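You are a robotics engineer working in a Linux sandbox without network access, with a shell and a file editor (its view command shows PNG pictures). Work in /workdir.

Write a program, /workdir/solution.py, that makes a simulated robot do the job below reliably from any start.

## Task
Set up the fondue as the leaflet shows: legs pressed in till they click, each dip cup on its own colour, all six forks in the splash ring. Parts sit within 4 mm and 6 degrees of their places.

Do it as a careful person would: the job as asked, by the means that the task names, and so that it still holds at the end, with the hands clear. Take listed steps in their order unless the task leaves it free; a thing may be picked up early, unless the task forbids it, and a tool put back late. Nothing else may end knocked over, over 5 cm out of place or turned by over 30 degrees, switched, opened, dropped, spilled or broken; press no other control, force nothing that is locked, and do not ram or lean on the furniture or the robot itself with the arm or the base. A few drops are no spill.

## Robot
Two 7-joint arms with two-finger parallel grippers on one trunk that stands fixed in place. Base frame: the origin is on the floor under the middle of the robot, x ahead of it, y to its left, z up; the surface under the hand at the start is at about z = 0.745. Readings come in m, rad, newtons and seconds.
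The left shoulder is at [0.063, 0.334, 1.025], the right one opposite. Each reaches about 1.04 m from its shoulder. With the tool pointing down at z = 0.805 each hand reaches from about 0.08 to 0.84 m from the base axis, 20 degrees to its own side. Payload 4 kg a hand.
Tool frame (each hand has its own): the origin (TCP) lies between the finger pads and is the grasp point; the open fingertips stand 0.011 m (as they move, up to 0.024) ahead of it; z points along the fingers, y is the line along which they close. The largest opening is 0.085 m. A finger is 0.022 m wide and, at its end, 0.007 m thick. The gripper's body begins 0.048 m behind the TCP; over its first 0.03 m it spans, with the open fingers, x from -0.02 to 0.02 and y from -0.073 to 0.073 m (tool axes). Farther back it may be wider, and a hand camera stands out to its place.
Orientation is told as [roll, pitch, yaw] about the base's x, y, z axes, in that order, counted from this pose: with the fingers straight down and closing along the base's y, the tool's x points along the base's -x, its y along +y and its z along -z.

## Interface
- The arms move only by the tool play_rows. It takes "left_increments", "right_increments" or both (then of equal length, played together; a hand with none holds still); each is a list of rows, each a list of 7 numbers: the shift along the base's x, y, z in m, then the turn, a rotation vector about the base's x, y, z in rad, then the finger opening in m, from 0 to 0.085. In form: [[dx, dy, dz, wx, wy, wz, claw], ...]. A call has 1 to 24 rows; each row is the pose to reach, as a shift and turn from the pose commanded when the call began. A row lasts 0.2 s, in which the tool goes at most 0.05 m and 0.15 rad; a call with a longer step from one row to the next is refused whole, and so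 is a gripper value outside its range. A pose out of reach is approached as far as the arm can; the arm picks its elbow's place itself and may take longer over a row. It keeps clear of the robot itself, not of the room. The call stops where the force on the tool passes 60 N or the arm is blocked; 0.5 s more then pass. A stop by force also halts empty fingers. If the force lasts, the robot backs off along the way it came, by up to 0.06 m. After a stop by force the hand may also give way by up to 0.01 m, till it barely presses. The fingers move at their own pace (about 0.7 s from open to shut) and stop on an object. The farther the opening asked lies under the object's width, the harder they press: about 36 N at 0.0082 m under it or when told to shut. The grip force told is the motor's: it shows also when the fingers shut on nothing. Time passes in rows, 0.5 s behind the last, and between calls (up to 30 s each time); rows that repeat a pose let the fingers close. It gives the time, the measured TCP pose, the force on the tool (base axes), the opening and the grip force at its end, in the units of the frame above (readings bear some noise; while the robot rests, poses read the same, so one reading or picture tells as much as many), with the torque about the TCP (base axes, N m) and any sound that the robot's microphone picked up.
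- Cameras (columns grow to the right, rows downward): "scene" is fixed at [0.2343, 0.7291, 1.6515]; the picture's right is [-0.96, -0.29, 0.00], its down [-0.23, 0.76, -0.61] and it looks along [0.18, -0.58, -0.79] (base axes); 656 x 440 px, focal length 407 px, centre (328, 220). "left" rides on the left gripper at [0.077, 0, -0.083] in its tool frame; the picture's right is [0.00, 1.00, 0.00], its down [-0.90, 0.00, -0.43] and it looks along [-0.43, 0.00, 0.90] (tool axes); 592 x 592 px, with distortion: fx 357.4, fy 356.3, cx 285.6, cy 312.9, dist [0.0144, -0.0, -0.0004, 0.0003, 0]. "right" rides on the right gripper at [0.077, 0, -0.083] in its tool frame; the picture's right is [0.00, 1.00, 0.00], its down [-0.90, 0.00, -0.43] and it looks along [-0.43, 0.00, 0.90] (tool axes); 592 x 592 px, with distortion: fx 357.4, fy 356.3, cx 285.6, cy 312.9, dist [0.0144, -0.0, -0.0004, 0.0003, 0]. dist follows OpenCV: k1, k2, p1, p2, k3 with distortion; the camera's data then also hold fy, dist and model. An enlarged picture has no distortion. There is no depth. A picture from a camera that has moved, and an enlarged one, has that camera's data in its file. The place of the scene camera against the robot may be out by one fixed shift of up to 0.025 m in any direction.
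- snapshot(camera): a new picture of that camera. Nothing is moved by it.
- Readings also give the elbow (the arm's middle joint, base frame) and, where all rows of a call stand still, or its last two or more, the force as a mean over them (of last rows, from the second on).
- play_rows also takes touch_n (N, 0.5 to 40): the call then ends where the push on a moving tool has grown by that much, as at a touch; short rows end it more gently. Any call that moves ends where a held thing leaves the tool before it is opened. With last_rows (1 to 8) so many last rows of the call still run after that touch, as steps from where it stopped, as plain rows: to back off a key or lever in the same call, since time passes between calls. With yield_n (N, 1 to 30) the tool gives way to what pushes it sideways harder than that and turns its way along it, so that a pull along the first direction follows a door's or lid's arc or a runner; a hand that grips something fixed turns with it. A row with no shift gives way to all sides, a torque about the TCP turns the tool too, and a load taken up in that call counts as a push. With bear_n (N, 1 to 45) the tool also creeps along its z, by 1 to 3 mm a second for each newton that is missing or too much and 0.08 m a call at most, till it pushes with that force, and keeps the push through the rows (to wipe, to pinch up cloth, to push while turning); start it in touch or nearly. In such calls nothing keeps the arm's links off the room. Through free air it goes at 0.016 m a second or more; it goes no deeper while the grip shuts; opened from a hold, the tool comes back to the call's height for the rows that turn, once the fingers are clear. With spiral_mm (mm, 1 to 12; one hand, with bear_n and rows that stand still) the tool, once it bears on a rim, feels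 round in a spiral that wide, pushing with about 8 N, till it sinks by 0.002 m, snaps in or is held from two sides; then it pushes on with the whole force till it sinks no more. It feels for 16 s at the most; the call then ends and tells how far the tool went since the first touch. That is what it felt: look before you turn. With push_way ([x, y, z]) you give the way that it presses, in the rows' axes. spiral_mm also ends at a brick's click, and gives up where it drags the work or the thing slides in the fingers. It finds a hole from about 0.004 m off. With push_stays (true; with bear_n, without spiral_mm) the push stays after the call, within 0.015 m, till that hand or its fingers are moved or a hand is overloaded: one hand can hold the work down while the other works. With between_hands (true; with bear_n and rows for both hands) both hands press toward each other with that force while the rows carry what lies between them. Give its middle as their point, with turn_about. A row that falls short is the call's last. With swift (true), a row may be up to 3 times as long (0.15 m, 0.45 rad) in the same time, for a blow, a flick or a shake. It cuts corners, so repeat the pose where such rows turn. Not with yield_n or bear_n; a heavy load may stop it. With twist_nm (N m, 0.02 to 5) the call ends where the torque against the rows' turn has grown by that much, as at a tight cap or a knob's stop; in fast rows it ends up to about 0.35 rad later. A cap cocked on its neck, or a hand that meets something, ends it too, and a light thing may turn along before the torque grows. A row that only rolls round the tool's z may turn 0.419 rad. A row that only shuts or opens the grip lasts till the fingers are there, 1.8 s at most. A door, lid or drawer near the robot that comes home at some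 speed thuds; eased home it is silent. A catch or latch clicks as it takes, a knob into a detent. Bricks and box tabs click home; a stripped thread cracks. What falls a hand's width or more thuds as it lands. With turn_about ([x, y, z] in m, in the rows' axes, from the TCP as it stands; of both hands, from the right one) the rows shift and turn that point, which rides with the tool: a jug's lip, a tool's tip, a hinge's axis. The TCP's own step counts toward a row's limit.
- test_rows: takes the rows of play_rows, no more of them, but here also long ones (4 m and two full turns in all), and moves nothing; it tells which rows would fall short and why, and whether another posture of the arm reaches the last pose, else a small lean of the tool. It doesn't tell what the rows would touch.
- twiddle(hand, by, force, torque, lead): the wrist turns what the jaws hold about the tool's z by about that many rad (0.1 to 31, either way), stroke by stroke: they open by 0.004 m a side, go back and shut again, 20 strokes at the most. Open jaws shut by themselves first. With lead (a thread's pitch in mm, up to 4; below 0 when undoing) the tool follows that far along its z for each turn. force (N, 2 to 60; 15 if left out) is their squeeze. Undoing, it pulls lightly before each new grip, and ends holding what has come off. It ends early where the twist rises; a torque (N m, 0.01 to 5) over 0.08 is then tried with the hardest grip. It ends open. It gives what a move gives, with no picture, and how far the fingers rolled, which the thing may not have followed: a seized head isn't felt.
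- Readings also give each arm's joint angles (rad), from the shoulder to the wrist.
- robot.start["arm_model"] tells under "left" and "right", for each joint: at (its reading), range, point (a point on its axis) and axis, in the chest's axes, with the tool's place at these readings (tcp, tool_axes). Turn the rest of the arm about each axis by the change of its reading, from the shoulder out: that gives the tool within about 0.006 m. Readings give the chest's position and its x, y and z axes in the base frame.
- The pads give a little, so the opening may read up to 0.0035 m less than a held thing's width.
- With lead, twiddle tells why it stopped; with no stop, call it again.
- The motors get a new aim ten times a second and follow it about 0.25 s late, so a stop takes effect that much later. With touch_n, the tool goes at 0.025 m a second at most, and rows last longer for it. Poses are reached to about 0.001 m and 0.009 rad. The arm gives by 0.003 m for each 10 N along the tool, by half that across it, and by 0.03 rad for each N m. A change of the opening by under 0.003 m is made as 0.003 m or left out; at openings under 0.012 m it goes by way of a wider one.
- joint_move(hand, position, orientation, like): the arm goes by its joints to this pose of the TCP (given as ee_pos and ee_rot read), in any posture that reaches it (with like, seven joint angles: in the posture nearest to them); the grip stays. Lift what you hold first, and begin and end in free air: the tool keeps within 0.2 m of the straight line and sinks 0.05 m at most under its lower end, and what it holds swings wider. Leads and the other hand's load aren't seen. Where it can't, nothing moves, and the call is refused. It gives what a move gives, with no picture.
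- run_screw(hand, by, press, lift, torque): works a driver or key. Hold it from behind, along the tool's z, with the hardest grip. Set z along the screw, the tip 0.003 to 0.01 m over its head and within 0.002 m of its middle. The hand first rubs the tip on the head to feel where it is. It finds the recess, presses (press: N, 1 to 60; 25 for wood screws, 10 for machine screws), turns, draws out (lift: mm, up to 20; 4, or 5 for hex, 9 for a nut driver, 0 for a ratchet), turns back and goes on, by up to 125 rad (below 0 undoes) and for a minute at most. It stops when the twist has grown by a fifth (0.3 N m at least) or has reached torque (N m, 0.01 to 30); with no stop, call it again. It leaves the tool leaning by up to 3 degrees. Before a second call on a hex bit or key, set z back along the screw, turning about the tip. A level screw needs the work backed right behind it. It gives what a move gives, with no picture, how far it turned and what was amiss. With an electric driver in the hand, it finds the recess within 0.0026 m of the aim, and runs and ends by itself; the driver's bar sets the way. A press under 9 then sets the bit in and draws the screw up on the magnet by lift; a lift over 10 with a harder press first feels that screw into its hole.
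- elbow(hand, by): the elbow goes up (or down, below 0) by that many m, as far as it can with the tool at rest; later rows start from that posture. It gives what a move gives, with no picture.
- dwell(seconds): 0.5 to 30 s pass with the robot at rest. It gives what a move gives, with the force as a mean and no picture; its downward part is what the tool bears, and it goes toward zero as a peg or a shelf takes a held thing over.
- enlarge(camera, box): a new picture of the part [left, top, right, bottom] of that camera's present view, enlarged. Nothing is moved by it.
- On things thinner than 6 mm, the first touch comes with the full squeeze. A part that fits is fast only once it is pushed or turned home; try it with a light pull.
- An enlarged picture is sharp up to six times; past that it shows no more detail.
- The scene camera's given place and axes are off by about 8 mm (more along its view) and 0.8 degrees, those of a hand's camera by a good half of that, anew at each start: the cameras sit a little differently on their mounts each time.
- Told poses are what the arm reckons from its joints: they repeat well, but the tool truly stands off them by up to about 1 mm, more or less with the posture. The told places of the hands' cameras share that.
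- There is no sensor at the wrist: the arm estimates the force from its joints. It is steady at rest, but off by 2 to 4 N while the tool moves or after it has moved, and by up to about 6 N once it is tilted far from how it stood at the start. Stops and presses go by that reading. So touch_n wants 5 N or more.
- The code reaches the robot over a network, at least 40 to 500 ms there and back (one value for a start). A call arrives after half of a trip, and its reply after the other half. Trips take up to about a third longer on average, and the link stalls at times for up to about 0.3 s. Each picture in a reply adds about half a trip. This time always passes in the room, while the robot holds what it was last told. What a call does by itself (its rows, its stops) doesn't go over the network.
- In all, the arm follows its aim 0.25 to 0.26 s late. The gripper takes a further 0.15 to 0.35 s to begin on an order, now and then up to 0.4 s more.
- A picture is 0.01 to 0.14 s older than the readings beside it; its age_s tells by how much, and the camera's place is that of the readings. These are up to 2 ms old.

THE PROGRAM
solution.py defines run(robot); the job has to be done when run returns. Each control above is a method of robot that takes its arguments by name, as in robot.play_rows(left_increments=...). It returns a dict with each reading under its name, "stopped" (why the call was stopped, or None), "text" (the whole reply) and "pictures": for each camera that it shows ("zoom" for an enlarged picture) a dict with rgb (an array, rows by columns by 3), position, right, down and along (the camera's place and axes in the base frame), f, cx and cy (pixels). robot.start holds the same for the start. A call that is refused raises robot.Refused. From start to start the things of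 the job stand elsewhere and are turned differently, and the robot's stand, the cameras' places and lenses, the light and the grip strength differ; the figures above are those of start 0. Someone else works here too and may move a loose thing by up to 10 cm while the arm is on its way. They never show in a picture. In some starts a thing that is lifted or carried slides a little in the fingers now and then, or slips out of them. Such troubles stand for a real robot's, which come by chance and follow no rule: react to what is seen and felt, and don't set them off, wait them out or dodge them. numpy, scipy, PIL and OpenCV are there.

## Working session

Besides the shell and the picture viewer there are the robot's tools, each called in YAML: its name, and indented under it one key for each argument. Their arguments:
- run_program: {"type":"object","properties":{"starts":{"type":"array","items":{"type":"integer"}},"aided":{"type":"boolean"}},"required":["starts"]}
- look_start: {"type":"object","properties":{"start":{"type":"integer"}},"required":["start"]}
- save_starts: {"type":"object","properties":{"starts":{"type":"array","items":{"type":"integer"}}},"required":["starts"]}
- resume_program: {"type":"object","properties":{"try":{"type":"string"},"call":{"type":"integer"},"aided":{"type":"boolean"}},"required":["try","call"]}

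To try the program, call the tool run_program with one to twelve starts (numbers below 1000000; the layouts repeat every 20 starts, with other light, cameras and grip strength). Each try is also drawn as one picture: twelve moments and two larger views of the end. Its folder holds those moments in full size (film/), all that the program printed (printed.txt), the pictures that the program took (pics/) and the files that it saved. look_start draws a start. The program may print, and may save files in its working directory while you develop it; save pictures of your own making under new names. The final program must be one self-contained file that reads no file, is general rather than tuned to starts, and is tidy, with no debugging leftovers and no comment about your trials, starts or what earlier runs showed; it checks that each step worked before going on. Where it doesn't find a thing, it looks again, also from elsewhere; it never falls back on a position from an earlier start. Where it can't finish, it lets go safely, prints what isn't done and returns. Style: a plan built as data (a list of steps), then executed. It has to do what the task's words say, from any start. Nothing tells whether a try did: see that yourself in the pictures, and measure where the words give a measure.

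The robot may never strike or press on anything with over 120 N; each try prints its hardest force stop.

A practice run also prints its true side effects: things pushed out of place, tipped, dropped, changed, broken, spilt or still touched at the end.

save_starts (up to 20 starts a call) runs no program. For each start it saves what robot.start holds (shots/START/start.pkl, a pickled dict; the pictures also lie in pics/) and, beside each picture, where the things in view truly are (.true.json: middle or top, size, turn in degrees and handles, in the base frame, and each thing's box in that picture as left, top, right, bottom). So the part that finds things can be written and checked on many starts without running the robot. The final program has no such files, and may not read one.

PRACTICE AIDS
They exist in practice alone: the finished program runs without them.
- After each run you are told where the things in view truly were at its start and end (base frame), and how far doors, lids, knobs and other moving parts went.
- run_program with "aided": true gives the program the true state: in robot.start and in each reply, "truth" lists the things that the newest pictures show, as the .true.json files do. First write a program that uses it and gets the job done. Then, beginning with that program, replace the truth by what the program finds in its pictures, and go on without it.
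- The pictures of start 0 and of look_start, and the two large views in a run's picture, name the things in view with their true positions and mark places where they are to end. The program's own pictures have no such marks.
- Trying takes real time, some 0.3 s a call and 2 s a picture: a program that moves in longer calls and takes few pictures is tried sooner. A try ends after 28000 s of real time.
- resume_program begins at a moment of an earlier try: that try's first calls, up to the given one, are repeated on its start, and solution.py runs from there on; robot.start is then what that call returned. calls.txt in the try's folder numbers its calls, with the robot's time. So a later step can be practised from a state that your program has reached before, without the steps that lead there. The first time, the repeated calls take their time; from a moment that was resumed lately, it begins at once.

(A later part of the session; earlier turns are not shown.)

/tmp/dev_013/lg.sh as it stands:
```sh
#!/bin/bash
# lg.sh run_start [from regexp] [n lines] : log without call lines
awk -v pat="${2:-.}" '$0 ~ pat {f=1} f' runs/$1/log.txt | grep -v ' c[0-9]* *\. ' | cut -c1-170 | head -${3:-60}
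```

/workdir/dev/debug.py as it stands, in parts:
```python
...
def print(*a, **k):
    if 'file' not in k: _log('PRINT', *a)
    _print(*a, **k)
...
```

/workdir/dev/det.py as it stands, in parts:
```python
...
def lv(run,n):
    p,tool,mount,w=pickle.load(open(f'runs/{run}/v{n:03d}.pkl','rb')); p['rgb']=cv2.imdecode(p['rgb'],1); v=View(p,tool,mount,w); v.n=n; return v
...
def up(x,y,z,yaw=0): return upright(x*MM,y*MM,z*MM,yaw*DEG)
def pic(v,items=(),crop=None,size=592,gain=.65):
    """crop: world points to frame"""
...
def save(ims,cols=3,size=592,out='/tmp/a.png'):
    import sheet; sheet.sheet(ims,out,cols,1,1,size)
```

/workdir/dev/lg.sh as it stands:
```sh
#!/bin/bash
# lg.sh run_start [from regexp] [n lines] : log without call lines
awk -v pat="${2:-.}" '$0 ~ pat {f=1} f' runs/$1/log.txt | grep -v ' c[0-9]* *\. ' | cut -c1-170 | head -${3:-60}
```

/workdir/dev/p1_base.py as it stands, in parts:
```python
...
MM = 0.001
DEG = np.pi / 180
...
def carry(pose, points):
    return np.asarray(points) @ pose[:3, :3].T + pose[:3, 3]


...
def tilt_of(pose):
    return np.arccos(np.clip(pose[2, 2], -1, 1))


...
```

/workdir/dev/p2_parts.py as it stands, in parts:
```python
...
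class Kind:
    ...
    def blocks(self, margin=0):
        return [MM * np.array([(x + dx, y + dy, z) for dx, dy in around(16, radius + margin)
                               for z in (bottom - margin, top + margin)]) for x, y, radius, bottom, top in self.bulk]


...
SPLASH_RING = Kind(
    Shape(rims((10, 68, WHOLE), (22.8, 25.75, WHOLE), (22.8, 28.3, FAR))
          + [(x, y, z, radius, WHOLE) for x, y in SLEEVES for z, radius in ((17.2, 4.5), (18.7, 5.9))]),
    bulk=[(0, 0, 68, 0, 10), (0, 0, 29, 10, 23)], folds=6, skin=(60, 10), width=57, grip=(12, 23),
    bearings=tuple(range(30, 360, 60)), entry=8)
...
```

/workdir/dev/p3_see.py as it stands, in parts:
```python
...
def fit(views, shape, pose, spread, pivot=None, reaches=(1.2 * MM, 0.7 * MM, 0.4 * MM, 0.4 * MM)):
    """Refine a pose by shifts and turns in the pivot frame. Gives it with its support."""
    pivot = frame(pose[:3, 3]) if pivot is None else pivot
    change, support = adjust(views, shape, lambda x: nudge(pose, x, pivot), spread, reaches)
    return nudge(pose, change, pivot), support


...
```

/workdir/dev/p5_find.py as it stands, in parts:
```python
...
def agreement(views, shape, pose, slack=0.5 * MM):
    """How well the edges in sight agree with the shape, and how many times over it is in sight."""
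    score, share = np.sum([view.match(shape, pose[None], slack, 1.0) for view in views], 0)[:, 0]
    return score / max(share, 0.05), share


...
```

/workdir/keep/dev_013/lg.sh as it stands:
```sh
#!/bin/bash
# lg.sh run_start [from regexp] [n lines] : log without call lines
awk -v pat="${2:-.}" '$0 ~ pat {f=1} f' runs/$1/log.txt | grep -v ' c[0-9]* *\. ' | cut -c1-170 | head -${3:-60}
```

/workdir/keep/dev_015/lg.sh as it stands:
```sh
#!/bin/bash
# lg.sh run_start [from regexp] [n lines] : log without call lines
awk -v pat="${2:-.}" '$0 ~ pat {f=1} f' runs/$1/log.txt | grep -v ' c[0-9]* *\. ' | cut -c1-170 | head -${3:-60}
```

run_program:
  starts: [20,21,22,23,24,25,26,27]

```text
start 20: the program ran to its end; ended at 567 s after 357 calls; force stops 0; side effects: none; picture: runs/016_start20/film.png
truly, at the start (base frame, m): fondue board middle [0.397, 0.009, 0.755], turned -93.0 degrees; burner cup middle [0.266, 0.283, 0.762], turned -99.0 degrees; flame regulator middle [0.391, 0.237, 0.756], turned 18.0 degrees; pot ring middle [0.327, 0.408, 0.751], turned 1.0 degrees; fondue pot middle [0.339, -0.243, 0.787], turned 1.0 degrees; splash ring middle [0.581, 0.489, 0.756], turned 43.0 degrees; fondue fork middle [0.523, -0.234, 0.842], turned -83.0 degrees; fondue fork middle [0.528, -0.278, 0.842], turned -83.0 degrees; fondue fork middle [0.533, -0.323, 0.842], turned -83.0 degrees; fondue fork middle [0.573, -0.228, 0.842], turned -83.0 degrees; fondue fork middle [0.578, -0.273, 0.842], turned -83.0 degrees; fondue fork middle [0.583, -0.317, 0.842], turned -83.0 degrees; green dip cup middle [0.594, -0.032, 0.765], turned -90.0 degrees; yellow dip cup middle [0.583, 0.052, 0.765], turned -106.0 degrees; blue dip cup middle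 [0.579, 0.154, 0.765], turned -67.0 degrees; white dip cup middle [0.557, -0.135, 0.765], turned 106.0 degrees
truly, at the end (base frame, m): fondue board middle [0.397, 0.009, 0.755], turned -93.0 degrees; fondue pot middle [0.409, -0.027, 0.869], turned -74.0 degrees; splash ring middle [0.397, 0.012, 0.916], turned -33.0 degrees; fondue fork middle [0.399, 0.058, 0.928], turned -11.0 degrees; fondue fork middle [0.438, 0.033, 0.928], turned -56.0 degrees; fondue fork middle [0.436, -0.013, 0.928], turned -29.0 degrees; fondue fork middle [0.359, 0.036, 0.928], turned -11.0 degrees; fondue fork middle [0.356, -0.009, 0.928], turned -86.0 degrees; fondue fork middle [0.395, -0.035, 0.928], turned 34.0 degrees; green dip cup middle [0.353, 0.134, 0.773], turned -76.0 degrees; blue dip cup middle [0.453, 0.129, 0.773], turned -69.0 degrees; white dip cup middle [0.44, -0.115, 0.773], turned 163.0 degrees; fork stand middle [0.553, -0.275, 0.791], turned -83.0 degrees
The fondue is set up.

start 21: the program ran to its end; ended at 662 s after 366 calls; force stops 0; side effects: none; picture: runs/016_start21/film.png
truly, at the start (base frame, m): fondue board middle [0.378, 0.148, 0.755], turned -92.0 degrees; burner cup middle [0.25, 0.394, 0.762], turned -174.0 degrees; flame regulator middle [0.377, 0.392, 0.756], turned -8.0 degrees; pot ring middle [0.355, 0.604, 0.751], turned 110.0 degrees; fondue pot middle [0.354, -0.185, 0.787], turned -108.0 degrees; splash ring middle [0.597, 0.547, 0.756], turned -2.0 degrees; fondue fork middle [0.492, -0.147, 0.842], turned -88.0 degrees; fondue fork middle [0.493, -0.192, 0.842], turned -88.0 degrees; fondue fork middle [0.495, -0.237, 0.842], turned -88.0 degrees; fondue fork middle [0.541, -0.145, 0.842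], turned -88.0 degrees; fondue fork middle [0.543, -0.19, 0.842], turned -88.0 degrees; fondue fork middle [0.545, -0.235, 0.842], turned -88.0 degrees; green dip cup middle [0.618, 0.167, 0.765], turned 35.0 degrees; yellow dip cup middle [0.638, 0.074, 0.765], turned 0.0 degrees; blue dip cup middle [0.474, 0.399, 0.765], turned 82.0 degrees; white dip cup middle [0.541, 0.046, 0.765], turned -77.0 degrees
truly, at the end (base frame, m): fondue board middle [0.377, 0.148, 0.755], turned -92.0 degrees; burner cup middle [0.378, 0.148, 0.77], turned 34.0 degrees; pot ring middle [0.371, 0.16, 0.827], turned 28.0 degrees; fondue pot middle [0.389, 0.111, 0.869], turned -72.0 degrees; splash ring middle [0.375, 0.149, 0.916], turned -31.0 degrees; fondue fork middle [0.375, 0.195, 0.928], turned -15.0 degrees; fondue fork middle [0.415, 0.17, 0.928], turned -45.0 degrees; fondue fork middle [0.413, 0.125, 0.928], turned -29.0 degrees; fondue fork middle [0.335, 0.173, 0.928], turned -74.0 degrees; fondue fork middle [0.334, 0.126, 0.928], turned 31.0 degrees; fondue fork middle [0.373, 0.103, 0.928], turned -119.0 degrees; green dip cup middle [0.331, 0.272, 0.773], turned 34.0 degrees; yellow dip cup middle [0.324, 0.028, 0.773], turned -77.0 degrees; blue dip cup middle [0.43, 0.269, 0.773], turned 65.0 degrees; white dip cup middle [0.424, 0.025, 0.773], turned -79.0 degrees; stand leg middle [0.453, 0.146, 0.793], turned -104.0 degrees
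fork 1: the part is not where it was
The fondue is set up.

start 22: the program ran to its end; ended at 665 s after 349 calls; force stops 0; side effects: none; picture: runs/016_start22/film.png
truly, at the start (base frame, m): fondue board middle [0.481, 0.09, 0.755], turned -90.0 degrees; burner cup middle [0.348, 0.319, 0.762], turned 26.0 degrees; flame regulator middle [0.462, 0.344, 0.756], turned -93.0 degrees; pot ring middle [0.43, 0.468, 0.751], turned 177.0 degrees; fondue pot middle [0.397, -0.256, 0.787], turned -72.0 degrees; splash ring middle [0.665, 0.473, 0.756], turned 21.0 degrees; fondue fork middle [0.551, -0.164, 0.842], turned -88.0 degrees; fondue fork middle [0.553, -0.209, 0.842], turned -88.0 degrees; fondue fork middle [0.555, -0.254, 0.842], turned -88.0 degrees; fondue fork middle [0.601, -0.162, 0.842], turned -88.0 degrees; fondue fork middle [0.603, -0.207, 0.842], turned -88.0 degrees; fondue fork middle [0.605, -0.252, 0.842], turned -88.0 degrees; green dip cup middle [0.658, -0.019, 0.765], turned 151.0 degrees; yellow dip cup middle [0.671, 0.095, 0.765], turned 71.0 degrees; blue dip cup middle [0.651, 0.184, 0.765], turned -123.0 degrees; white dip cup middle [0.68, -0.151, 0.765], turned -153.0 degrees
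truly, at the end (base frame, m): fondue board middle [0.481, 0.089, 0.755], turned -90.0 degrees; burner cup middle [0.48, 0.089, 0.77], turned -4.0 degrees; flame regulator middle [0.481, 0.089, 0.79], turned -120.0 degrees; pot ring middle [0.475, 0.079, 0.827], turned 151.0 degrees; fondue pot middle [0.495, 0.053, 0.869], turned -68.0 degrees; splash ring middle [0.48, 0.091, 0.916], turned -29.0 degrees; fondue fork middle [0.48, 0.136, 0.928], turned -27.0 degrees; fondue fork middle [0.44, 0.067, 0.928], turned -117.0 degrees; fondue fork middle [0.481, 0.044, 0.928], turned 33.0 degrees; fondue fork middle [0.52, 0.068, 0.928], turned -72.0 degrees; green dip cup middle [0.43, 0.211, 0.773], turned 166.0 degrees; yellow dip cup middle [0.432, -0.033, 0.773], turned 87.0 degrees; blue dip cup middle [0.53, 0.212, 0.773], turned -167.0 degrees; white dip cup middle [0.533, -0.032, 0.773], turned -3.0 degrees; stand leg middle [0.557, 0.09, 0.793], turned -102.0 degrees; stand leg middle [0.442, 0.155, 0.793], turned -102.0 degrees
The fondue is set up.

start 23: the program ran to its end; ended at 895 s after 432 calls; force stops 0; side effects: none; picture: runs/016_start23/film.png
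truly, at the start (base frame, m): fondue board middle [0.444, 0.078, 0.755], turned -87.0 degrees; burner cup middle [0.323, 0.3, 0.762], turned -92.0 degrees; flame regulator middle [0.418, 0.319, 0.756], turned -163.0 degrees; pot ring middle [0.362, 0.532, 0.751], turned -176.0 degrees; fondue pot middle [0.394, -0.297, 0.787], turned -117.0 degrees; splash ring middle [0.549, 0.448, 0.756], turned 0.0 degrees; fondue fork middle [0.544, -0.183, 0.842], turned -93.0 degrees; fondue fork middle [0.541, -0.228, 0.842], turned -93.0 degrees; fondue fork middle [0.539, -0.273, 0.842], turned -93.0 degrees; fondue fork middle [0.594, -0.186, 0.842], turned -93.0 degrees; fondue fork middle [0.591, -0.231, 0.842], turned -93.0 degrees; fondue fork middle [0.589, -0.276, 0.842], turned -93.0 degrees; green dip cup middle [0.639, 0.025, 0.765], turned 48.0 degrees; yellow dip cup middle [0.654, -0.08, 0.765], turned -59.0 degrees; blue dip cup middle [0.631, 0.184, 0.765], turned -33.0 degrees; white dip cup middle [0.686, -0.257, 0.765], turned -173.0 degrees
truly, at the end (base frame, m): fondue board middle [0.444, 0.078, 0.755], turned -87.0 degrees; burner cup middle [0.443, 0.078, 0.77], turned -134.0 degrees; flame regulator middle [0.444, 0.078, 0.79], turned 63.0 degrees; pot ring middle [0.437, 0.089, 0.827], turned 33.0 degrees; fondue pot middle [0.461, 0.043, 0.869], turned -64.0 degrees; splash ring middle [0.444, 0.079, 0.916], turned -27.0 degrees; fondue fork middle [0.404, 0.1, 0.928], turned 0.0 degrees; fondue fork middle [0.485, 0.059, 0.928], turned -27.0 degrees; fondue fork middle [0.406, 0.054, 0.928], turned -75.0 degrees; fondue fork middle [0.447, 0.034, 0.928], turned -59.0 degrees; green dip cup middle [0.387, 0.196, 0.773], turned 126.0 degrees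; yellow dip cup middle [0.401, -0.047, 0.773], turned -70.0 degrees; blue dip cup middle [0.487, 0.202, 0.773], turned -29.0 degrees; white dip cup middle [0.501, -0.041, 0.773], turned -6.0 degrees; stand leg middle [0.52, 0.082, 0.793], turned -112.0 degrees; stand leg middle [0.403, 0.141, 0.793], turned -112.0 degrees
flame regulator: the part has slipped out of the fingers
pot ring: the part is not where it was
fork 6: the part has slipped out of the fingers
The fondue is set up.

start 24: the program ran to its end; ended at 835 s after 425 calls; force stops 0; side effects: none; picture: runs/016_start24/film.png
truly, at the start (base frame, m): fondue board middle [0.459, 0.1, 0.755], turned -86.0 degrees; burner cup middle [0.354, 0.406, 0.762], turned 37.0 degrees; flame regulator middle [0.451, 0.325, 0.756], turned -122.0 degrees; pot ring middle [0.362, 0.566, 0.751], turned -5.0 degrees; fondue pot middle [0.378, -0.335, 0.787], turned -78.0 degrees; splash ring middle [0.58, 0.478, 0.756], turned 49.0 degrees; fondue fork middle [0.518, -0.181, 0.842], turned -93.0 degrees; fondue fork middle [0.516, -0.225, 0.842], turned -93.0 degrees; fondue fork middle [0.514, -0.27, 0.842], turned -93.0 degrees; fondue fork middle [0.568, -0.183, 0.842], turned -93.0 degrees; fondue fork middle [0.566, -0.228, 0.842], turned -93.0 degrees; fondue fork middle [0.564, -0.273, 0.842], turned -93.0 degrees; green dip cup middle [0.294, 0.059, 0.765], turned 25.0 degrees; yellow dip cup middle [0.615, 0.157, 0.765], turned -88.0 degrees; blue dip cup middle [0.654, -0.064, 0.765], turned -163.0 degrees; white dip cup middle [0.657, -0.227, 0.765], turned -62.0 degrees
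truly, at the end (base frame, m): fondue board middle [0.46, 0.099, 0.755], turned -86.0 degrees; pot ring middle [0.473, 0.101, 0.827], turned -86.0 degrees; fondue pot middle [0.475, 0.064, 0.869], turned -66.0 degrees; splash ring middle [0.459, 0.101, 0.916], turned 34.0 degrees; fondue fork middle [0.456, 0.148, 0.928], turned -29.0 degrees; fondue fork middle [0.497, 0.128, 0.928], turned -44.0 degrees; fondue fork middle [0.421, 0.076, 0.928], turned -134.0 degrees; fondue fork middle [0.418, 0.122, 0.928], turned 46.0 degrees; fondue fork middle [0.462, 0.055, 0.928], turned 31.0 degrees; fondue fork middle [0.501, 0.081, 0.928], turned -59.0 degrees; green dip cup middle [0.401, 0.218, 0.773], turned 59.0 degrees; yellow dip cup middle [0.418, -0.026, 0.773], turned -54.0 degrees; blue dip cup middle [0.501, 0.224, 0.773], turned -160.0 degrees; white dip cup middle [0.518, -0.018, 0.773], turned 108.0 degrees; stand leg middle [0.535, 0.105, 0.793], turned -122.0 degrees; stand leg middle [0.417, 0.163, 0.793], turned -108.0 degrees
fork 2: the part has slipped out of the fingers
The fondue is set up.

start 25: the program ran to its end; ended at 641 s after 352 calls; force stops 0; side effects: none; picture: runs/016_start25/film.png
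truly, at the start (base frame, m): fondue board middle [0.397, 0.142, 0.755], turned -85.0 degrees; burner cup middle [0.262, 0.421, 0.762], turned -7.0 degrees; flame regulator middle [0.363, 0.364, 0.756], turned -22.0 degrees; pot ring middle [0.346, 0.591, 0.751], turned -127.0 degrees; fondue pot middle [0.339, -0.213, 0.787], turned -78.0 degrees; splash ring middle [0.574, 0.578, 0.756], turned 107.0 degrees; fondue fork middle [0.585, -0.042, 0.842], turned -89.0 degrees; fondue fork middle [0.585, -0.087, 0.842], turned -89.0 degrees; fondue fork middle [0.586, -0.132, 0.842], turned -89.0 degrees; fondue fork middle [0.635, -0.041, 0.842], turned -89.0 degrees; fondue fork middle [0.635, -0.086, 0.842], turned -89.0 degrees; fondue fork middle [0.636, -0.131, 0.842], turned -89.0 degrees; green dip cup middle [0.585, 0.269, 0.765], turned -175.0 degrees; yellow dip cup middle [0.573, 0.15, 0.765], turned -178.0 degrees; blue dip cup middle [0.635, 0.363, 0.765], turned -118.0 degrees; white dip cup middle [0.618, -0.229, 0.765], turned -112.0 degrees
truly, at the end (base frame, m): fondue board middle [0.397, 0.142, 0.755], turned -85.0 degrees; burner cup middle [0.396, 0.142, 0.77], turned -47.0 degrees; pot ring middle [0.392, 0.131, 0.827], turned 155.0 degrees; fondue pot middle [0.414, 0.108, 0.869], turned -64.0 degrees; splash ring middle [0.396, 0.144, 0.916], turned 96.0 degrees; fondue fork middle [0.354, 0.163, 0.928], turned 36.0 degrees; fondue fork middle [0.359, 0.117, 0.928], turned -98.0 degrees; fondue fork middle [0.433, 0.17, 0.928], turned -8.0 degrees; fondue fork middle [0.392, 0.189, 0.928], turned -144.0 degrees; fondue fork middle [0.437, 0.125, 0.928], turned -83.0 degrees; fondue fork middle [0.4, 0.098, 0.928], turned -38.0 degrees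; green dip cup middle [0.336, 0.259, 0.773], turned 175.0 degrees; yellow dip cup middle [0.357, 0.016, 0.773], turned -158.0 degrees; blue dip cup middle [0.436, 0.268, 0.773], turned -144.0 degrees; white dip cup middle [0.457, 0.025, 0.773], turned -77.0 degrees; stand leg middle [0.353, 0.204, 0.793], turned -132.0 degrees
The fondue is set up.

start 26: the program ran to its end; ended at 664 s after 342 calls; force stops 0; side effects: none; picture: runs/016_start26/film.png
truly, at the start (base frame, m): fondue board middle [0.371, 0.133, 0.755], turned -81.0 degrees; burner cup middle [0.362, 0.406, 0.762], turned 89.0 degrees; flame regulator middle [0.273, 0.475, 0.756], turned 54.0 degrees; pot ring middle [0.424, 0.572, 0.751], turned 84.0 degrees; fondue pot middle [0.339, -0.153, 0.787], turned 5.0 degrees; splash ring middle [0.661, 0.522, 0.756], turned -134.0 degrees; fondue fork middle [0.49, -0.1, 0.842], turned -90.0 degrees; fondue fork middle [0.49, -0.145, 0.842], turned -90.0 degrees; fondue fork middle [0.49, -0.19, 0.842], turned -90.0 degrees; fondue fork middle [0.54, -0.1, 0.842], turned -90.0 degrees; fondue fork middle [0.54, -0.145, 0.842], turned -90.0 degrees; fondue fork middle [0.54, -0.19, 0.842], turned -90.0 degrees; green dip cup middle [0.605, 0.059, 0.765], turned -97.0 degrees; yellow dip cup middle [0.566, 0.144, 0.765], turned -96.0 degrees; blue dip cup middle [0.602, 0.258, 0.765], turned -60.0 degrees; white dip cup middle [0.64, -0.062, 0.765], turned 122.0 degrees
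truly, at the end (base frame, m): fondue board middle [0.371, 0.133, 0.755], turned -81.0 degrees; burner cup middle [0.372, 0.133, 0.77], turned 53.0 degrees; pot ring middle [0.363, 0.142, 0.827], turned 39.0 degrees; fondue pot middle [0.391, 0.098, 0.869], turned -62.0 degrees; splash ring middle [0.372, 0.132, 0.916], turned 159.0 degrees; fondue fork middle [0.365, 0.177, 0.928], turned -112.0 degrees; fondue fork middle [0.408, 0.16, 0.928], turned -52.0 degrees; fondue fork middle [0.336, 0.103, 0.928], turned -126.0 degrees; fondue fork middle [0.329, 0.148, 0.928], turned -156.0 degrees; fondue fork middle [0.414, 0.115, 0.928], turned -51.0 degrees; fondue fork middle [0.379, 0.086, 0.928], turned 24.0 degrees; green dip cup middle [0.301, 0.245, 0.773], turned -28.0 degrees; yellow dip cup middle [0.341, 0.005, 0.773], turned -117.0 degrees; blue dip cup middle [0.4, 0.261, 0.773], turned -66.0 degrees; white dip cup middle [0.441, 0.021, 0.773], turned 161.0 degrees; stand leg middle [0.323, 0.192, 0.793], turned -96.0 degrees
The fondue is set up.

start 27: the program ran to its end; ended at 636 s after 353 calls; force stops 0; side effects: none; picture: runs/016_start27/film.png
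truly, at the start (base frame, m): fondue board middle [0.482, -0.059, 0.755], turned -94.0 degrees; burner cup middle [0.34, 0.162, 0.762], turned 24.0 degrees; flame regulator middle [0.451, 0.165, 0.756], turned -106.0 degrees; pot ring middle [0.369, 0.329, 0.751], turned -21.0 degrees; fondue pot middle [0.371, -0.379, 0.787], turned -92.0 degrees; splash ring middle [0.637, 0.342, 0.756], turned -71.0 degrees; fondue fork middle [0.495, -0.342, 0.842], turned -85.0 degrees; fondue fork middle [0.499, -0.386, 0.842], turned -85.0 degrees; fondue fork middle [0.502, -0.431, 0.842], turned -85.0 degrees; fondue fork middle [0.545, -0.338, 0.842], turned -85.0 degrees; fondue fork middle [0.549, -0.382, 0.842], turned -85.0 degrees; fondue fork middle [0.552, -0.427, 0.842], turned -85.0 degrees; green dip cup middle [0.674, -0.153, 0.765], turned 142.0 degrees; yellow dip cup middle [0.742, 0.178, 0.765], turned 67.0 degrees; blue dip cup middle [0.678, -0.001, 0.765], turned 158.0 degrees; white dip cup middle [0.664, -0.311, 0.765], turned -151.0 degrees
truly, at the end (base frame, m): fondue board middle [0.482, -0.059, 0.755], turned -94.0 degrees; burner cup middle [0.482, -0.059, 0.77], turned 20.0 degrees; pot ring middle [0.494, -0.06, 0.827], turned -94.0 degrees; fondue pot middle [0.494, -0.096, 0.869], turned -72.0 degrees; splash ring middle [0.482, -0.059, 0.916], turned -96.0 degrees; fondue fork middle [0.486, -0.013, 0.928], turned -31.0 degrees; fondue fork middle [0.523, -0.04, 0.928], turned -61.0 degrees; fondue fork middle [0.519, -0.085, 0.928], turned -16.0 degrees; fondue fork middle [0.445, -0.032, 0.928], turned -16.0 degrees; fondue fork middle [0.439, -0.078, 0.928], turned -91.0 degrees; fondue fork middle [0.477, -0.104, 0.928], turned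 29.0 degrees; green dip cup middle [0.439, 0.065, 0.773], turned 109.0 degrees; yellow dip cup middle [0.425, -0.178, 0.773], turned 29.0 degrees; blue dip cup middle [0.539, 0.06, 0.773], turned 169.0 degrees; white dip cup middle [0.525, -0.184, 0.773], turned -139.0 degrees; stand leg middle [0.448, 0.009, 0.793], turned -108.0 degrees
The fondue is set up.
```

View /workdir/runs/016_start23/film.png

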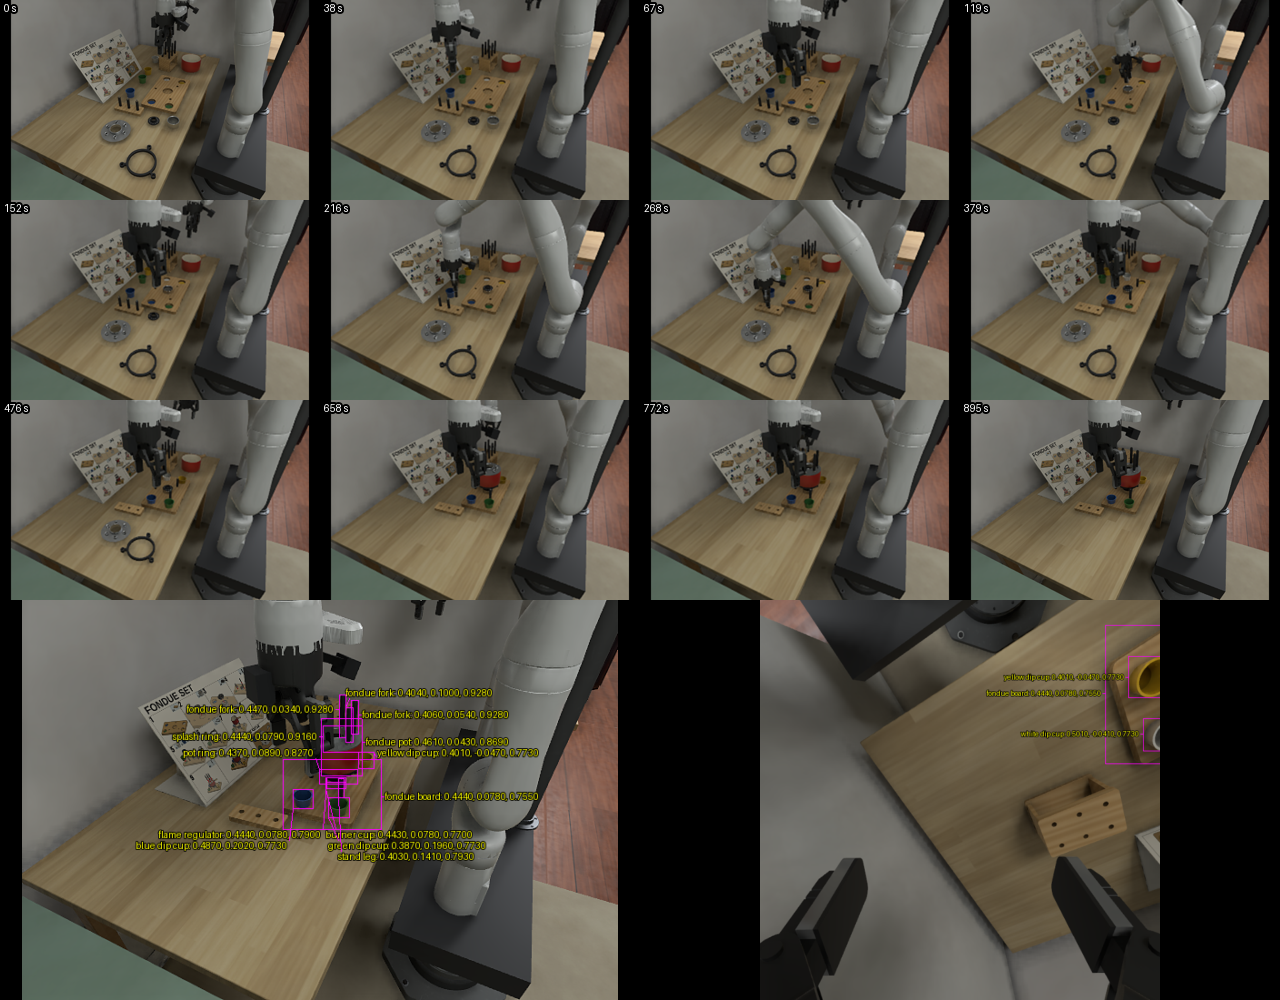

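```bash
cd /workdir; ls runs/016_start20 | grep -v -E '^(v|o)[0-9]'; for s in 20 21 22 23 24 25 26 27; do echo == $s; dev/lg.sh 016_start$s 'STEP pot [0-9]' 14 | grep -E 'load|let go|inspect|INSPECT|host' | head -8| cut -c12-150; done; grep -h -A8 '"fork stand"' shots/*/pics/*.true.json | head -20
```

```text
calls.txt
film
film.png
log.txt
pics
printed.txt
solution.py
v
== 20
    load 0.79 0.80 slid [ 0.5 -0.   1.4] turned deg [ 1.1  1.3 -0.4] foot [ 2.5 -1.4  2.7] [64]
    host 0.69 [397.1   9.8 821.8] yaw -92.8 tilt 0.3 
    let go at [397.5   9.1 825.5] yaw -72.8 tilt 0.3 level 80.5
    inspect POT  True sure 0.80 off [0.4 1.5 0.9] dyaw -0.5 tilt 0.1 [65]
    load 0.80 0.80 slid [ 0.5  0.3 -0.1] turned deg [-0.1 -0.1 -0.1] foot [ 0.5  0.3 -0.1] [67]
    host 0.95 [397.1  11.1 826.9] yaw -73.5 tilt 0.1 
    let go at [397.3  11.  904.4] yaw -92.8 tilt 0.2 level 159.4
    inspect SPLASH_RING  True sure 0.81 off [-0.   0.4 -0.2] dyaw 0.1 tilt 0.1 [68]
== 21
    load 0.60 0.53 slid [-0.1  0.1  1.1] turned deg [-0.1  0.2 -0. ] foot [0.1 0.2 1.2] [60]
    host 0.67 [376.8 148.5 821.6] yaw -91.8 tilt 0.2 
    let go at [377.  148.4 825.6] yaw -71.6 tilt 0.4 level 80.6
    inspect POT  True sure 0.72 off [-1.   0.4  0.3] dyaw -0.3 tilt 0.3 [61]
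    load 0.81 0.81 slid [ 0.4  0.7 -0.8] turned deg [ 0.  0. -0.] foot [ 0.4  0.7 -0.8] [63]
    host 0.87 [375.7 148.7 826.3] yaw -71.6 tilt 0.3 
    let go at [375.6 148.3 904.9] yaw -31.7 tilt 0.3 level 159.9
    inspect SPLASH_RING  True sure 0.84 off [-0.2 -0.2 -0.1] dyaw -0.1 tilt 0.0 [64]
== 22
    load 0.75 0.73 slid [ 0.1 -0.5  1. ] turned deg [-0.4  0.   0. ] foot [0.1 0.  1.4] [62]
    host 0.72 [480.5  89.3 821.9] yaw 30.5 tilt 0.3 
    let go at [480.7  89.1 825.4] yaw -69.5 tilt 0.1 level 80.4
    inspect POT  True sure 0.75 off [-0.9  0.3  0.1] dyaw 0.8 tilt 0.4 [63]
    load 0.86 0.85 slid [ 0.5 -0.6 -0.8] turned deg [-0.2 -0.  -0.1] foot [ 0.5 -0.6 -0.8] [65]
    host 0.98 0.98 0.87 [479.2  90.1 826.1] yaw -68.5 tilt 0.4 
    let go at [479.3  89.9 905. ] yaw -29.8 tilt 0.2 level 160.0
    inspect SPLASH_RING  True sure 0.82 off [ 0.4 -0.   0.1] dyaw 0.3 tilt 0.2 [66]
== 23
    load 0.00 0.80 slid [ 0.3 -0.2  8.8] turned deg [-0.4  0.8 -0.1] foot [1.1 0.2 9.2] [78]
    host 0.75 [443.7  78.1 821.6] yaw 153.3 tilt 0.3 
    let go at [443.7  78.1 824.1] yaw -66.8 tilt 0.3 level 79.1
    inspect POT  True sure 0.50 off [-1.   0.9 -0.8] dyaw 8.3 tilt 1.1 [79]
    INSPECT4 POT  True sure 0.74 off [-0.3  0.4  0.4] dyaw 2.5 tilt 0.0 [80, 81, 82, 83]
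    load 0.82 0.83 slid [-0.1 -0.6  0.6] turned deg [-0.4 -0.3 -0.1] foot [-0.2 -0.4  0.6] [85]
    host 1.00 1.00 0.80 [443.8  78.7 826.4] yaw -64.4 tilt 0.0 
    let go at [444.   79.1 904.8] yaw -26.6 tilt 0.0 level 159.8
== 24
    load 0.29 0.65 slid [-1.5  0.8  0.4] turned deg [-0.3  0.3  0.4] foot [-0.6  1.1  0.7] [62]
    host 0.00 [458.7  99.9 821.7] yaw -86.3 tilt 0.6 
    let go at [459.1  99.8 825.9] yaw -66.3 tilt 0.3 level 80.9
    inspect POT  True sure 0.75 off [1.2 0.4 0.8] dyaw -0.1 tilt 0.1 [63]
    load 0.79 0.80 slid [ 0.7  0.4 -0.5] turned deg [-0.1  0.  -0.1] foot [ 0.7  0.5 -0.5] [65]
    host 1.00 1.00 0.00 [459.8 100.9 826.8] yaw -66.3 tilt 0.1 
    let go at [458.9 100.3 907.5] yaw -26.4 tilt 0.5 level 162.5
    inspect SPLASH_RING  True sure 0.48 off [-4.7 -2.5  3.2] dyaw -0.3 tilt 1.3 [66]
== 25
    load 0.53 0.60 slid [0.1 0.  1.6] turned deg [-0.1  1.   0. ] foot [1.4 0.2 1.7] [60]
    host 0.79 [397.1 142.9 821.7] yaw -85.1 tilt 0.0 
    let go at [397.  142.5 825.4] yaw -65.1 tilt 0.8 level 80.4
    inspect POT  True sure 0.72 off [-0.4  1.   0.3] dyaw -9.0 tilt 0.1 [61]
    INSPECT4 POT  True sure 0.69 off [-1.2  0.7  0.6] dyaw 1.0 tilt 0.6 [62, 63, 64, 65]
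    load 0.87 0.87 slid [-0.2  0.3 -0.3] turned deg [-0.   0.1 -0. ] foot [-0.1  0.3 -0.3] [67]
    host 0.96 0.96 0.00 [396.7 143.3 826.6] yaw -64.0 tilt 0.6 
    let go at [396.9 143.5 904.6] yaw -24.8 tilt 0.0 level 159.6
== 26
    load 0.74 0.87 slid [-0.2 -0.2  3.5] turned deg [ 0.2  2.2 -0.5] foot [ 3.  -0.5  3.8] [60]
    host 0.70 [369.9 132.2 821.7] yaw -81.1 tilt 0.4 
    let go at [369.6 131.6 823.4] yaw -61.1 tilt 0.6 level 78.4
    inspect POT  True sure 0.75 off [ 0.7 -0.2 -1. ] dyaw -0.6 tilt 1.9 [61]
    load 0.89 0.89 slid [ 0.1 -0.4 -0.4] turned deg [-0.5  0.2 -0.1] foot [ 0.2 -0.2 -0.4] [63]
    host 1.00 [371.2 131.2 825. ] yaw -62.4 tilt 1.9 
    let go at [371.5 131.6 904.6] yaw -80.7 tilt 0.1 level 159.6
    inspect SPLASH_RING  True sure 0.83 off [0.  0.2 0. ] dyaw -0.4 tilt 0.4 [64]
== 27
    load 0.57 0.60 slid [-0.3 -0.1  0.9] turned deg [-0.2  0.4 -0.1] foot [0.1 0.1 1.1] [60]
    host 0.98 0.98 0.57 [481.6 -59.3 821.6] yaw -93.2 tilt 0.1 
    let go at [482.3 -59.2 825.4] yaw -73.3 tilt 0.2 level 80.4
    inspect POT  True sure 0.58 off [0.3 1.  0.1] dyaw -0.1 tilt 0.5 [61]
    INSPECT4 POT  True sure 0.71 off [-0.   1.3  0.7] dyaw 1.1 tilt 0.0 [62, 63, 64, 65]
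    load 0.47 0.48 slid [ 0.3 -0.1  0.2] turned deg [-0.  -0.3  1.2] foot [ 0.2 -0.1  0.2] [67]
    host 0.96 0.96 0.69 [482.8 -58.7 826.7] yaw -72.3 tilt 0.0 
    let go at [483.  -58.8 904.3] yaw -33.4 tilt 0.2 level 159.3
```

```bash
cd /workdir; awk '/STEP splash/{f=1} f' runs/016_start24/log.txt | cut -c1-230 | head -42; ls runs/016_start24/v | head -3; ls runs/016_start24/pics | head
```

```text
 392.1 c225 STEP splash ring 0.0s [579.1 478.  745. ] yaw -11.6 tilt 0.0 left cost 0.2 lean 0->0 w 57 seat [459.9 100.4 904.7] yaw -26.2 tilt 0.0
 392.1 c226      . joint r  [ 330.2 -344.3 1140.2] F [-0.2, 1.5, -1.1] w 24.8 q3 0.017 q7 2.745 
 403.7 c227      . play_ l  [ 330.2  535.9 1140.1] F [-1.0, -1.4, -0.7] w 77.6 q3 0.131 q7 2.752 
 405.1 c228      . joint l  [579.6 477.7 859.1] F [-2.6, 0.9, -1.1] w 77.6 q3 0.016 q7 2.592 
 407.9 c229      . play_ l  [578.8 478.  827.8] F [-2.8, -1.2, -0.1] w 77.6 q3 0.009 q7 2.588 
 408.7 c230    locate SPLASH_RING sure 0.75 d [-0.  -0.6  0. ] dyaw 1.0 [579.1 477.4 745. ] yaw -10.6 tilt 0.0 [64]
 408.7 c231      . play_ l {'touch_n': 7} [579.  477.6 776. ] F [-1.4, -1.5, 2.0] w 77.6 q3 0.003 q7 2.567 
 411.9 c232      . play_ l  [579.  477.6 776.1] F [-2.0, -1.5, 2.4] w 55.6 q3 0.003 q7 2.567 
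 414.1 c233      . play_ l  [579.1 477.8 836.5] F [-1.1, -2.6, -2.1] w 55.6 q3 0.019 q7 2.576 
 415.6 c234      . play_ l  [578.5 477.3 976.3] F [-1.2, -1.5, -2.2] w 55.6 q3 -0.003 q7 2.562 
 417.1 c235      . joint l  [459.6 100.3 976.6] F [0.2, -1.0, 0.5] w 55.6 q3 -0.038 q7 2.032 
 419.9 c236      . play_ l  [460.  100.7 969. ] F [-1.6, -1.0, 0.2] w 55.6 q3 -0.04 q7 2.032 
 420.7 c237    load 0.79 0.80 slid [ 0.7  0.4 -0.5] turned deg [-0.1  0.  -0.1] foot [ 0.7  0.5 -0.5] [65]
 420.7 c237    host 1.00 1.00 0.00 [459.8 100.9 826.8] yaw -66.3 tilt 0.1 
 420.7 c238      . play_ l  [460.8 101.3 951.1] F [-1.0, -1.0, -1.6] w 55.6 q3 -0.04 q7 2.021 
 422.3 c239      . play_ l {'touch_n': 7} [459.4 100.6 938.1] F [-2.2, -2.1, 1.7] w 55.6 q3 -0.044 q7 2.018 ["stopped in row 8 (left hand): the force on the tool changed by as much as was asked; the commanded pose now lies on the 
 424.5 c239    let go at [458.9 100.3 907.5] yaw -26.4 tilt 0.5 level 162.5
 424.5 c240      . play_ l  [460.4 101.  938.2] F [-0.4, -1.1, 0.7] w 77.1 q3 -0.045 q7 2.025 
 425.9 c241      . play_ l  [460.8 101.5 989.5] F [-1.0, -0.8, -1.6] w 77.1 q3 -0.056 q7 2.025 
 427.2 c242    inspect SPLASH_RING  True sure 0.48 off [-4.7 -2.5  3.2] dyaw -0.3 tilt 1.3 [66]
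 427.2 c243      . play_ l  [460.6 101.4 988.9] F [-1.1, -1.0, -1.5] w 85.3 q3 -0.056 q7 2.025 
 428.9 c244      . joint l  [ 415.5  103.3 1043.1] F [-0.1, 0.1, -1.8] w 85.3 q3 -0.016 q7 2.7 
 431.7 c246      . joint l  [ 447.4   58.9 1043. ] F [-1.4, -1.6, 0.3] w 85.3 q3 -0.014 q7 1.159 
 437.3 c248      . joint l  [ 493.9   87.3 1043.2] F [-2.1, -2.2, -0.3] w 85.3 q3 0.017 q7 -0.223 
 442.5 c250      . joint l  [ 468.5  135.6 1042.5] F [-1.4, -2.1, 0.6] w 85.3 q3 0.037 q7 -1.662 
 447.8 c251    INSPECT4 SPLASH_RING  True sure 0.49 off [-1.5 -1.1  1.2] dyaw 0.0 tilt 0.8 [67, 68, 69, 70]
 447.8 c251 STEP fork 1 0.4s [ 519.2 -180.5  757. ] yaw 0.0 tilt 0.0 right cost 2.4 lean 10->10 w 14 seat [455.4 145.6 844. ] yaw 63.9 tilt 0.0
 447.8 c252      . joint l  [ 330.6  535.8 1140.2] F [-0.4, -1.5, -0.7] w 85.3 q3 0.045 q7 2.752 
 462.6 c253      . play_ r  [ 330.2 -344.2 1140.2] F [0.0, 2.5, -1.0] w 34.0 q3 0.017 q7 2.745 
 463.9 c254      . joint r  [ 517.6 -178.6  992.5] F [-0.8, -0.5, -1.4] w 34.0 q3 -0.033 q7 1.854 
 467.3 c255    locate FORK sure 0.82 d [ 0.2  0.1 -0. ] dyaw 0.0 [ 519.5 -180.5  757. ] yaw 0.0 tilt 0.0 [71]
 467.3 c256      . play_ r {'touch_n': 7} [ 517.8 -178.6  925.8] F [-1.9, 1.5, 0.0] w 34.0 q3 0.0 q7 1.826 
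 471.1 c257      . play_ r  [ 517.9 -178.6  926.1] F [-2.1, 1.5, 0.1] w 13.2 q3 0.0 q7 1.826 
 472.5 c258      . play_ r  [ 518.2 -179.1 1115.6] F [-1.1, 0.0, -0.7] w 13.2 q3 -0.037 q7 1.923 
 475.2 c259      . play_ r  [ 517.6 -178.7 1133.8] F [-2.4, 0.5, -1.1] w 13.2 q3 -0.038 q7 1.93 
 476.1 c260      . joint r  [ 453.2  145.  1133.6] F [-0.4, 0.2, 0.5] w 13.2 q3 -0.061 q7 2.55 
 478.8 c261      . play_ r  [ 452.8  145.1 1116.9] F [-1.3, -0.1, -0.6] w 13.2 q3 -0.066 q7 2.536 
 479.7 c263    load 0.75 0.77 slid [-0.7  0.4  0.6] turned deg [ 0.4  0.2 -0. ] foot [-0.1 -0.7  0.5] [72, 73]
 479.7 c263    host 0.65 0.98 0.43 [460.2 100.4 905.9] yaw -26.3 tilt 0.8 [72]
 479.7 c264      . play_ r  [ 453.9  144.8 1099.4] F [-0.3, 0.5, -0.4] w 13.2 q3 -0.073 q7 2.529 
 481.5 c265      . play_ r {'touch_n': 7} [ 454.2  145.1 1012.4] F [-2.3, -0.6, 5.1] w 13.2 q3 -0.052 q7 2.505 
 486.0 c265    let go at [457.5 147.1 842.9] yaw 63.6 tilt 0.2 level 97.9
000_left.json
000_left.png
000_right.json
000_right.png
000_scene.json
000_scene.png
007_left.json
007_left.png
010_left.json
010_left.png
```

```bash
cd /workdir; cat > /tmp/v.py <<'EOF'
exec(open('dev/det.py').read()); sys.path.insert(0,'dev')
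run='016_start24'; p=up(459.3,100.6,904.7,-26.2)
V=[lv(run,n) for n in (66,67,69,72)]
box=carry(p,np.vstack(SPLASH_RING.blocks()))
save([pic(v,[],box) for v in V[:3]]+[pic(v,[(SPLASH_RING.shape,p)],box) for v in V[:3]],3,500)
for v in V:
    q,s=fit([v],SPLASH_RING.shape,p,(2*MM,2*MM,MM,.02,.02,.03)); print(v.n,q[:3,3]*1e3,tilt_of(q)/DEG,s,agreement([v],SPLASH_RING.shape,q),v.faint)
EOF
python3 /tmp/v.py; grep -E "host|inspect" runs/016_start24/log.txt | tail -12 | cut -c1-140
```

```text
66 [457.64 100.03 904.62] 0.22305142069464418 0.7164502164502164 (np.float64(0.7330043076494052), np.float64(0.9940860215053763)) 7.006789093017579
67 [457.37 100.4  904.65] 0.020108985311854642 0.6580645161290323 (np.float64(0.6925150390625), np.float64(1.0)) 6.747299575805664
69 [458.68 100.21 905.42] 0.5726134539722735 0.5591397849462365 (np.float64(0.88146337890625), np.float64(1.0)) 6.272545585632325
72 [460.3  100.35 904.05] 0.13605853968539713 0.610752688172043 (np.float64(0.728983740234375), np.float64(1.0)) 6.935658493041992
 479.7 c263    host 0.65 0.98 0.43 [460.2 100.4 905.9] yaw -26.3 tilt 0.8 [72]
 489.2 c268    inspect FORK  True sure 0.87 off [ 0.3  1.  -1.9]  tilt 0.2 [74]
 557.9 c304    host 1.00 1.00 0.60 [459.3 100.8 905.9] yaw -26.3 tilt 0.8 [85]
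 567.4 c309    inspect FORK  True sure 0.69 off [ 0.8 -0.4 -1. ]  tilt 0.2 [87]
 585.6 c320    host 0.50 [459.5 100.9 905.9] yaw -26.0 tilt 0.8 [89]
 595.0 c325    inspect FORK  True sure 0.88 off [ 1.   0.4 -2.1]  tilt 0.4 [91]
 614.1 c336    host 0.99 0.99 0.60 [459.6 101.3 905.9] yaw -26.0 tilt 0.8 [93]
 624.0 c341    inspect FORK  True sure 0.85 off [ 0.7  0.7 -1.9]  tilt 0.3 [95]
 640.6 c352    host 0.98 0.98 0.70 [460.5 101.7 905.9] yaw -26.4 tilt 0.8 [97]
 650.0 c357    inspect FORK  True sure 0.79 off [ 0.9  0.4 -1.3]  tilt 0.1 [99]
 667.8 c367    host 1.00 1.00 0.69 [460.4 101.3 905.9] yaw -26.8 tilt 0.8 [101]
 677.1 c372    inspect FORK  True sure 0.84 off [ 0.  -0.1 -2. ]  tilt 0.1 [103]
```

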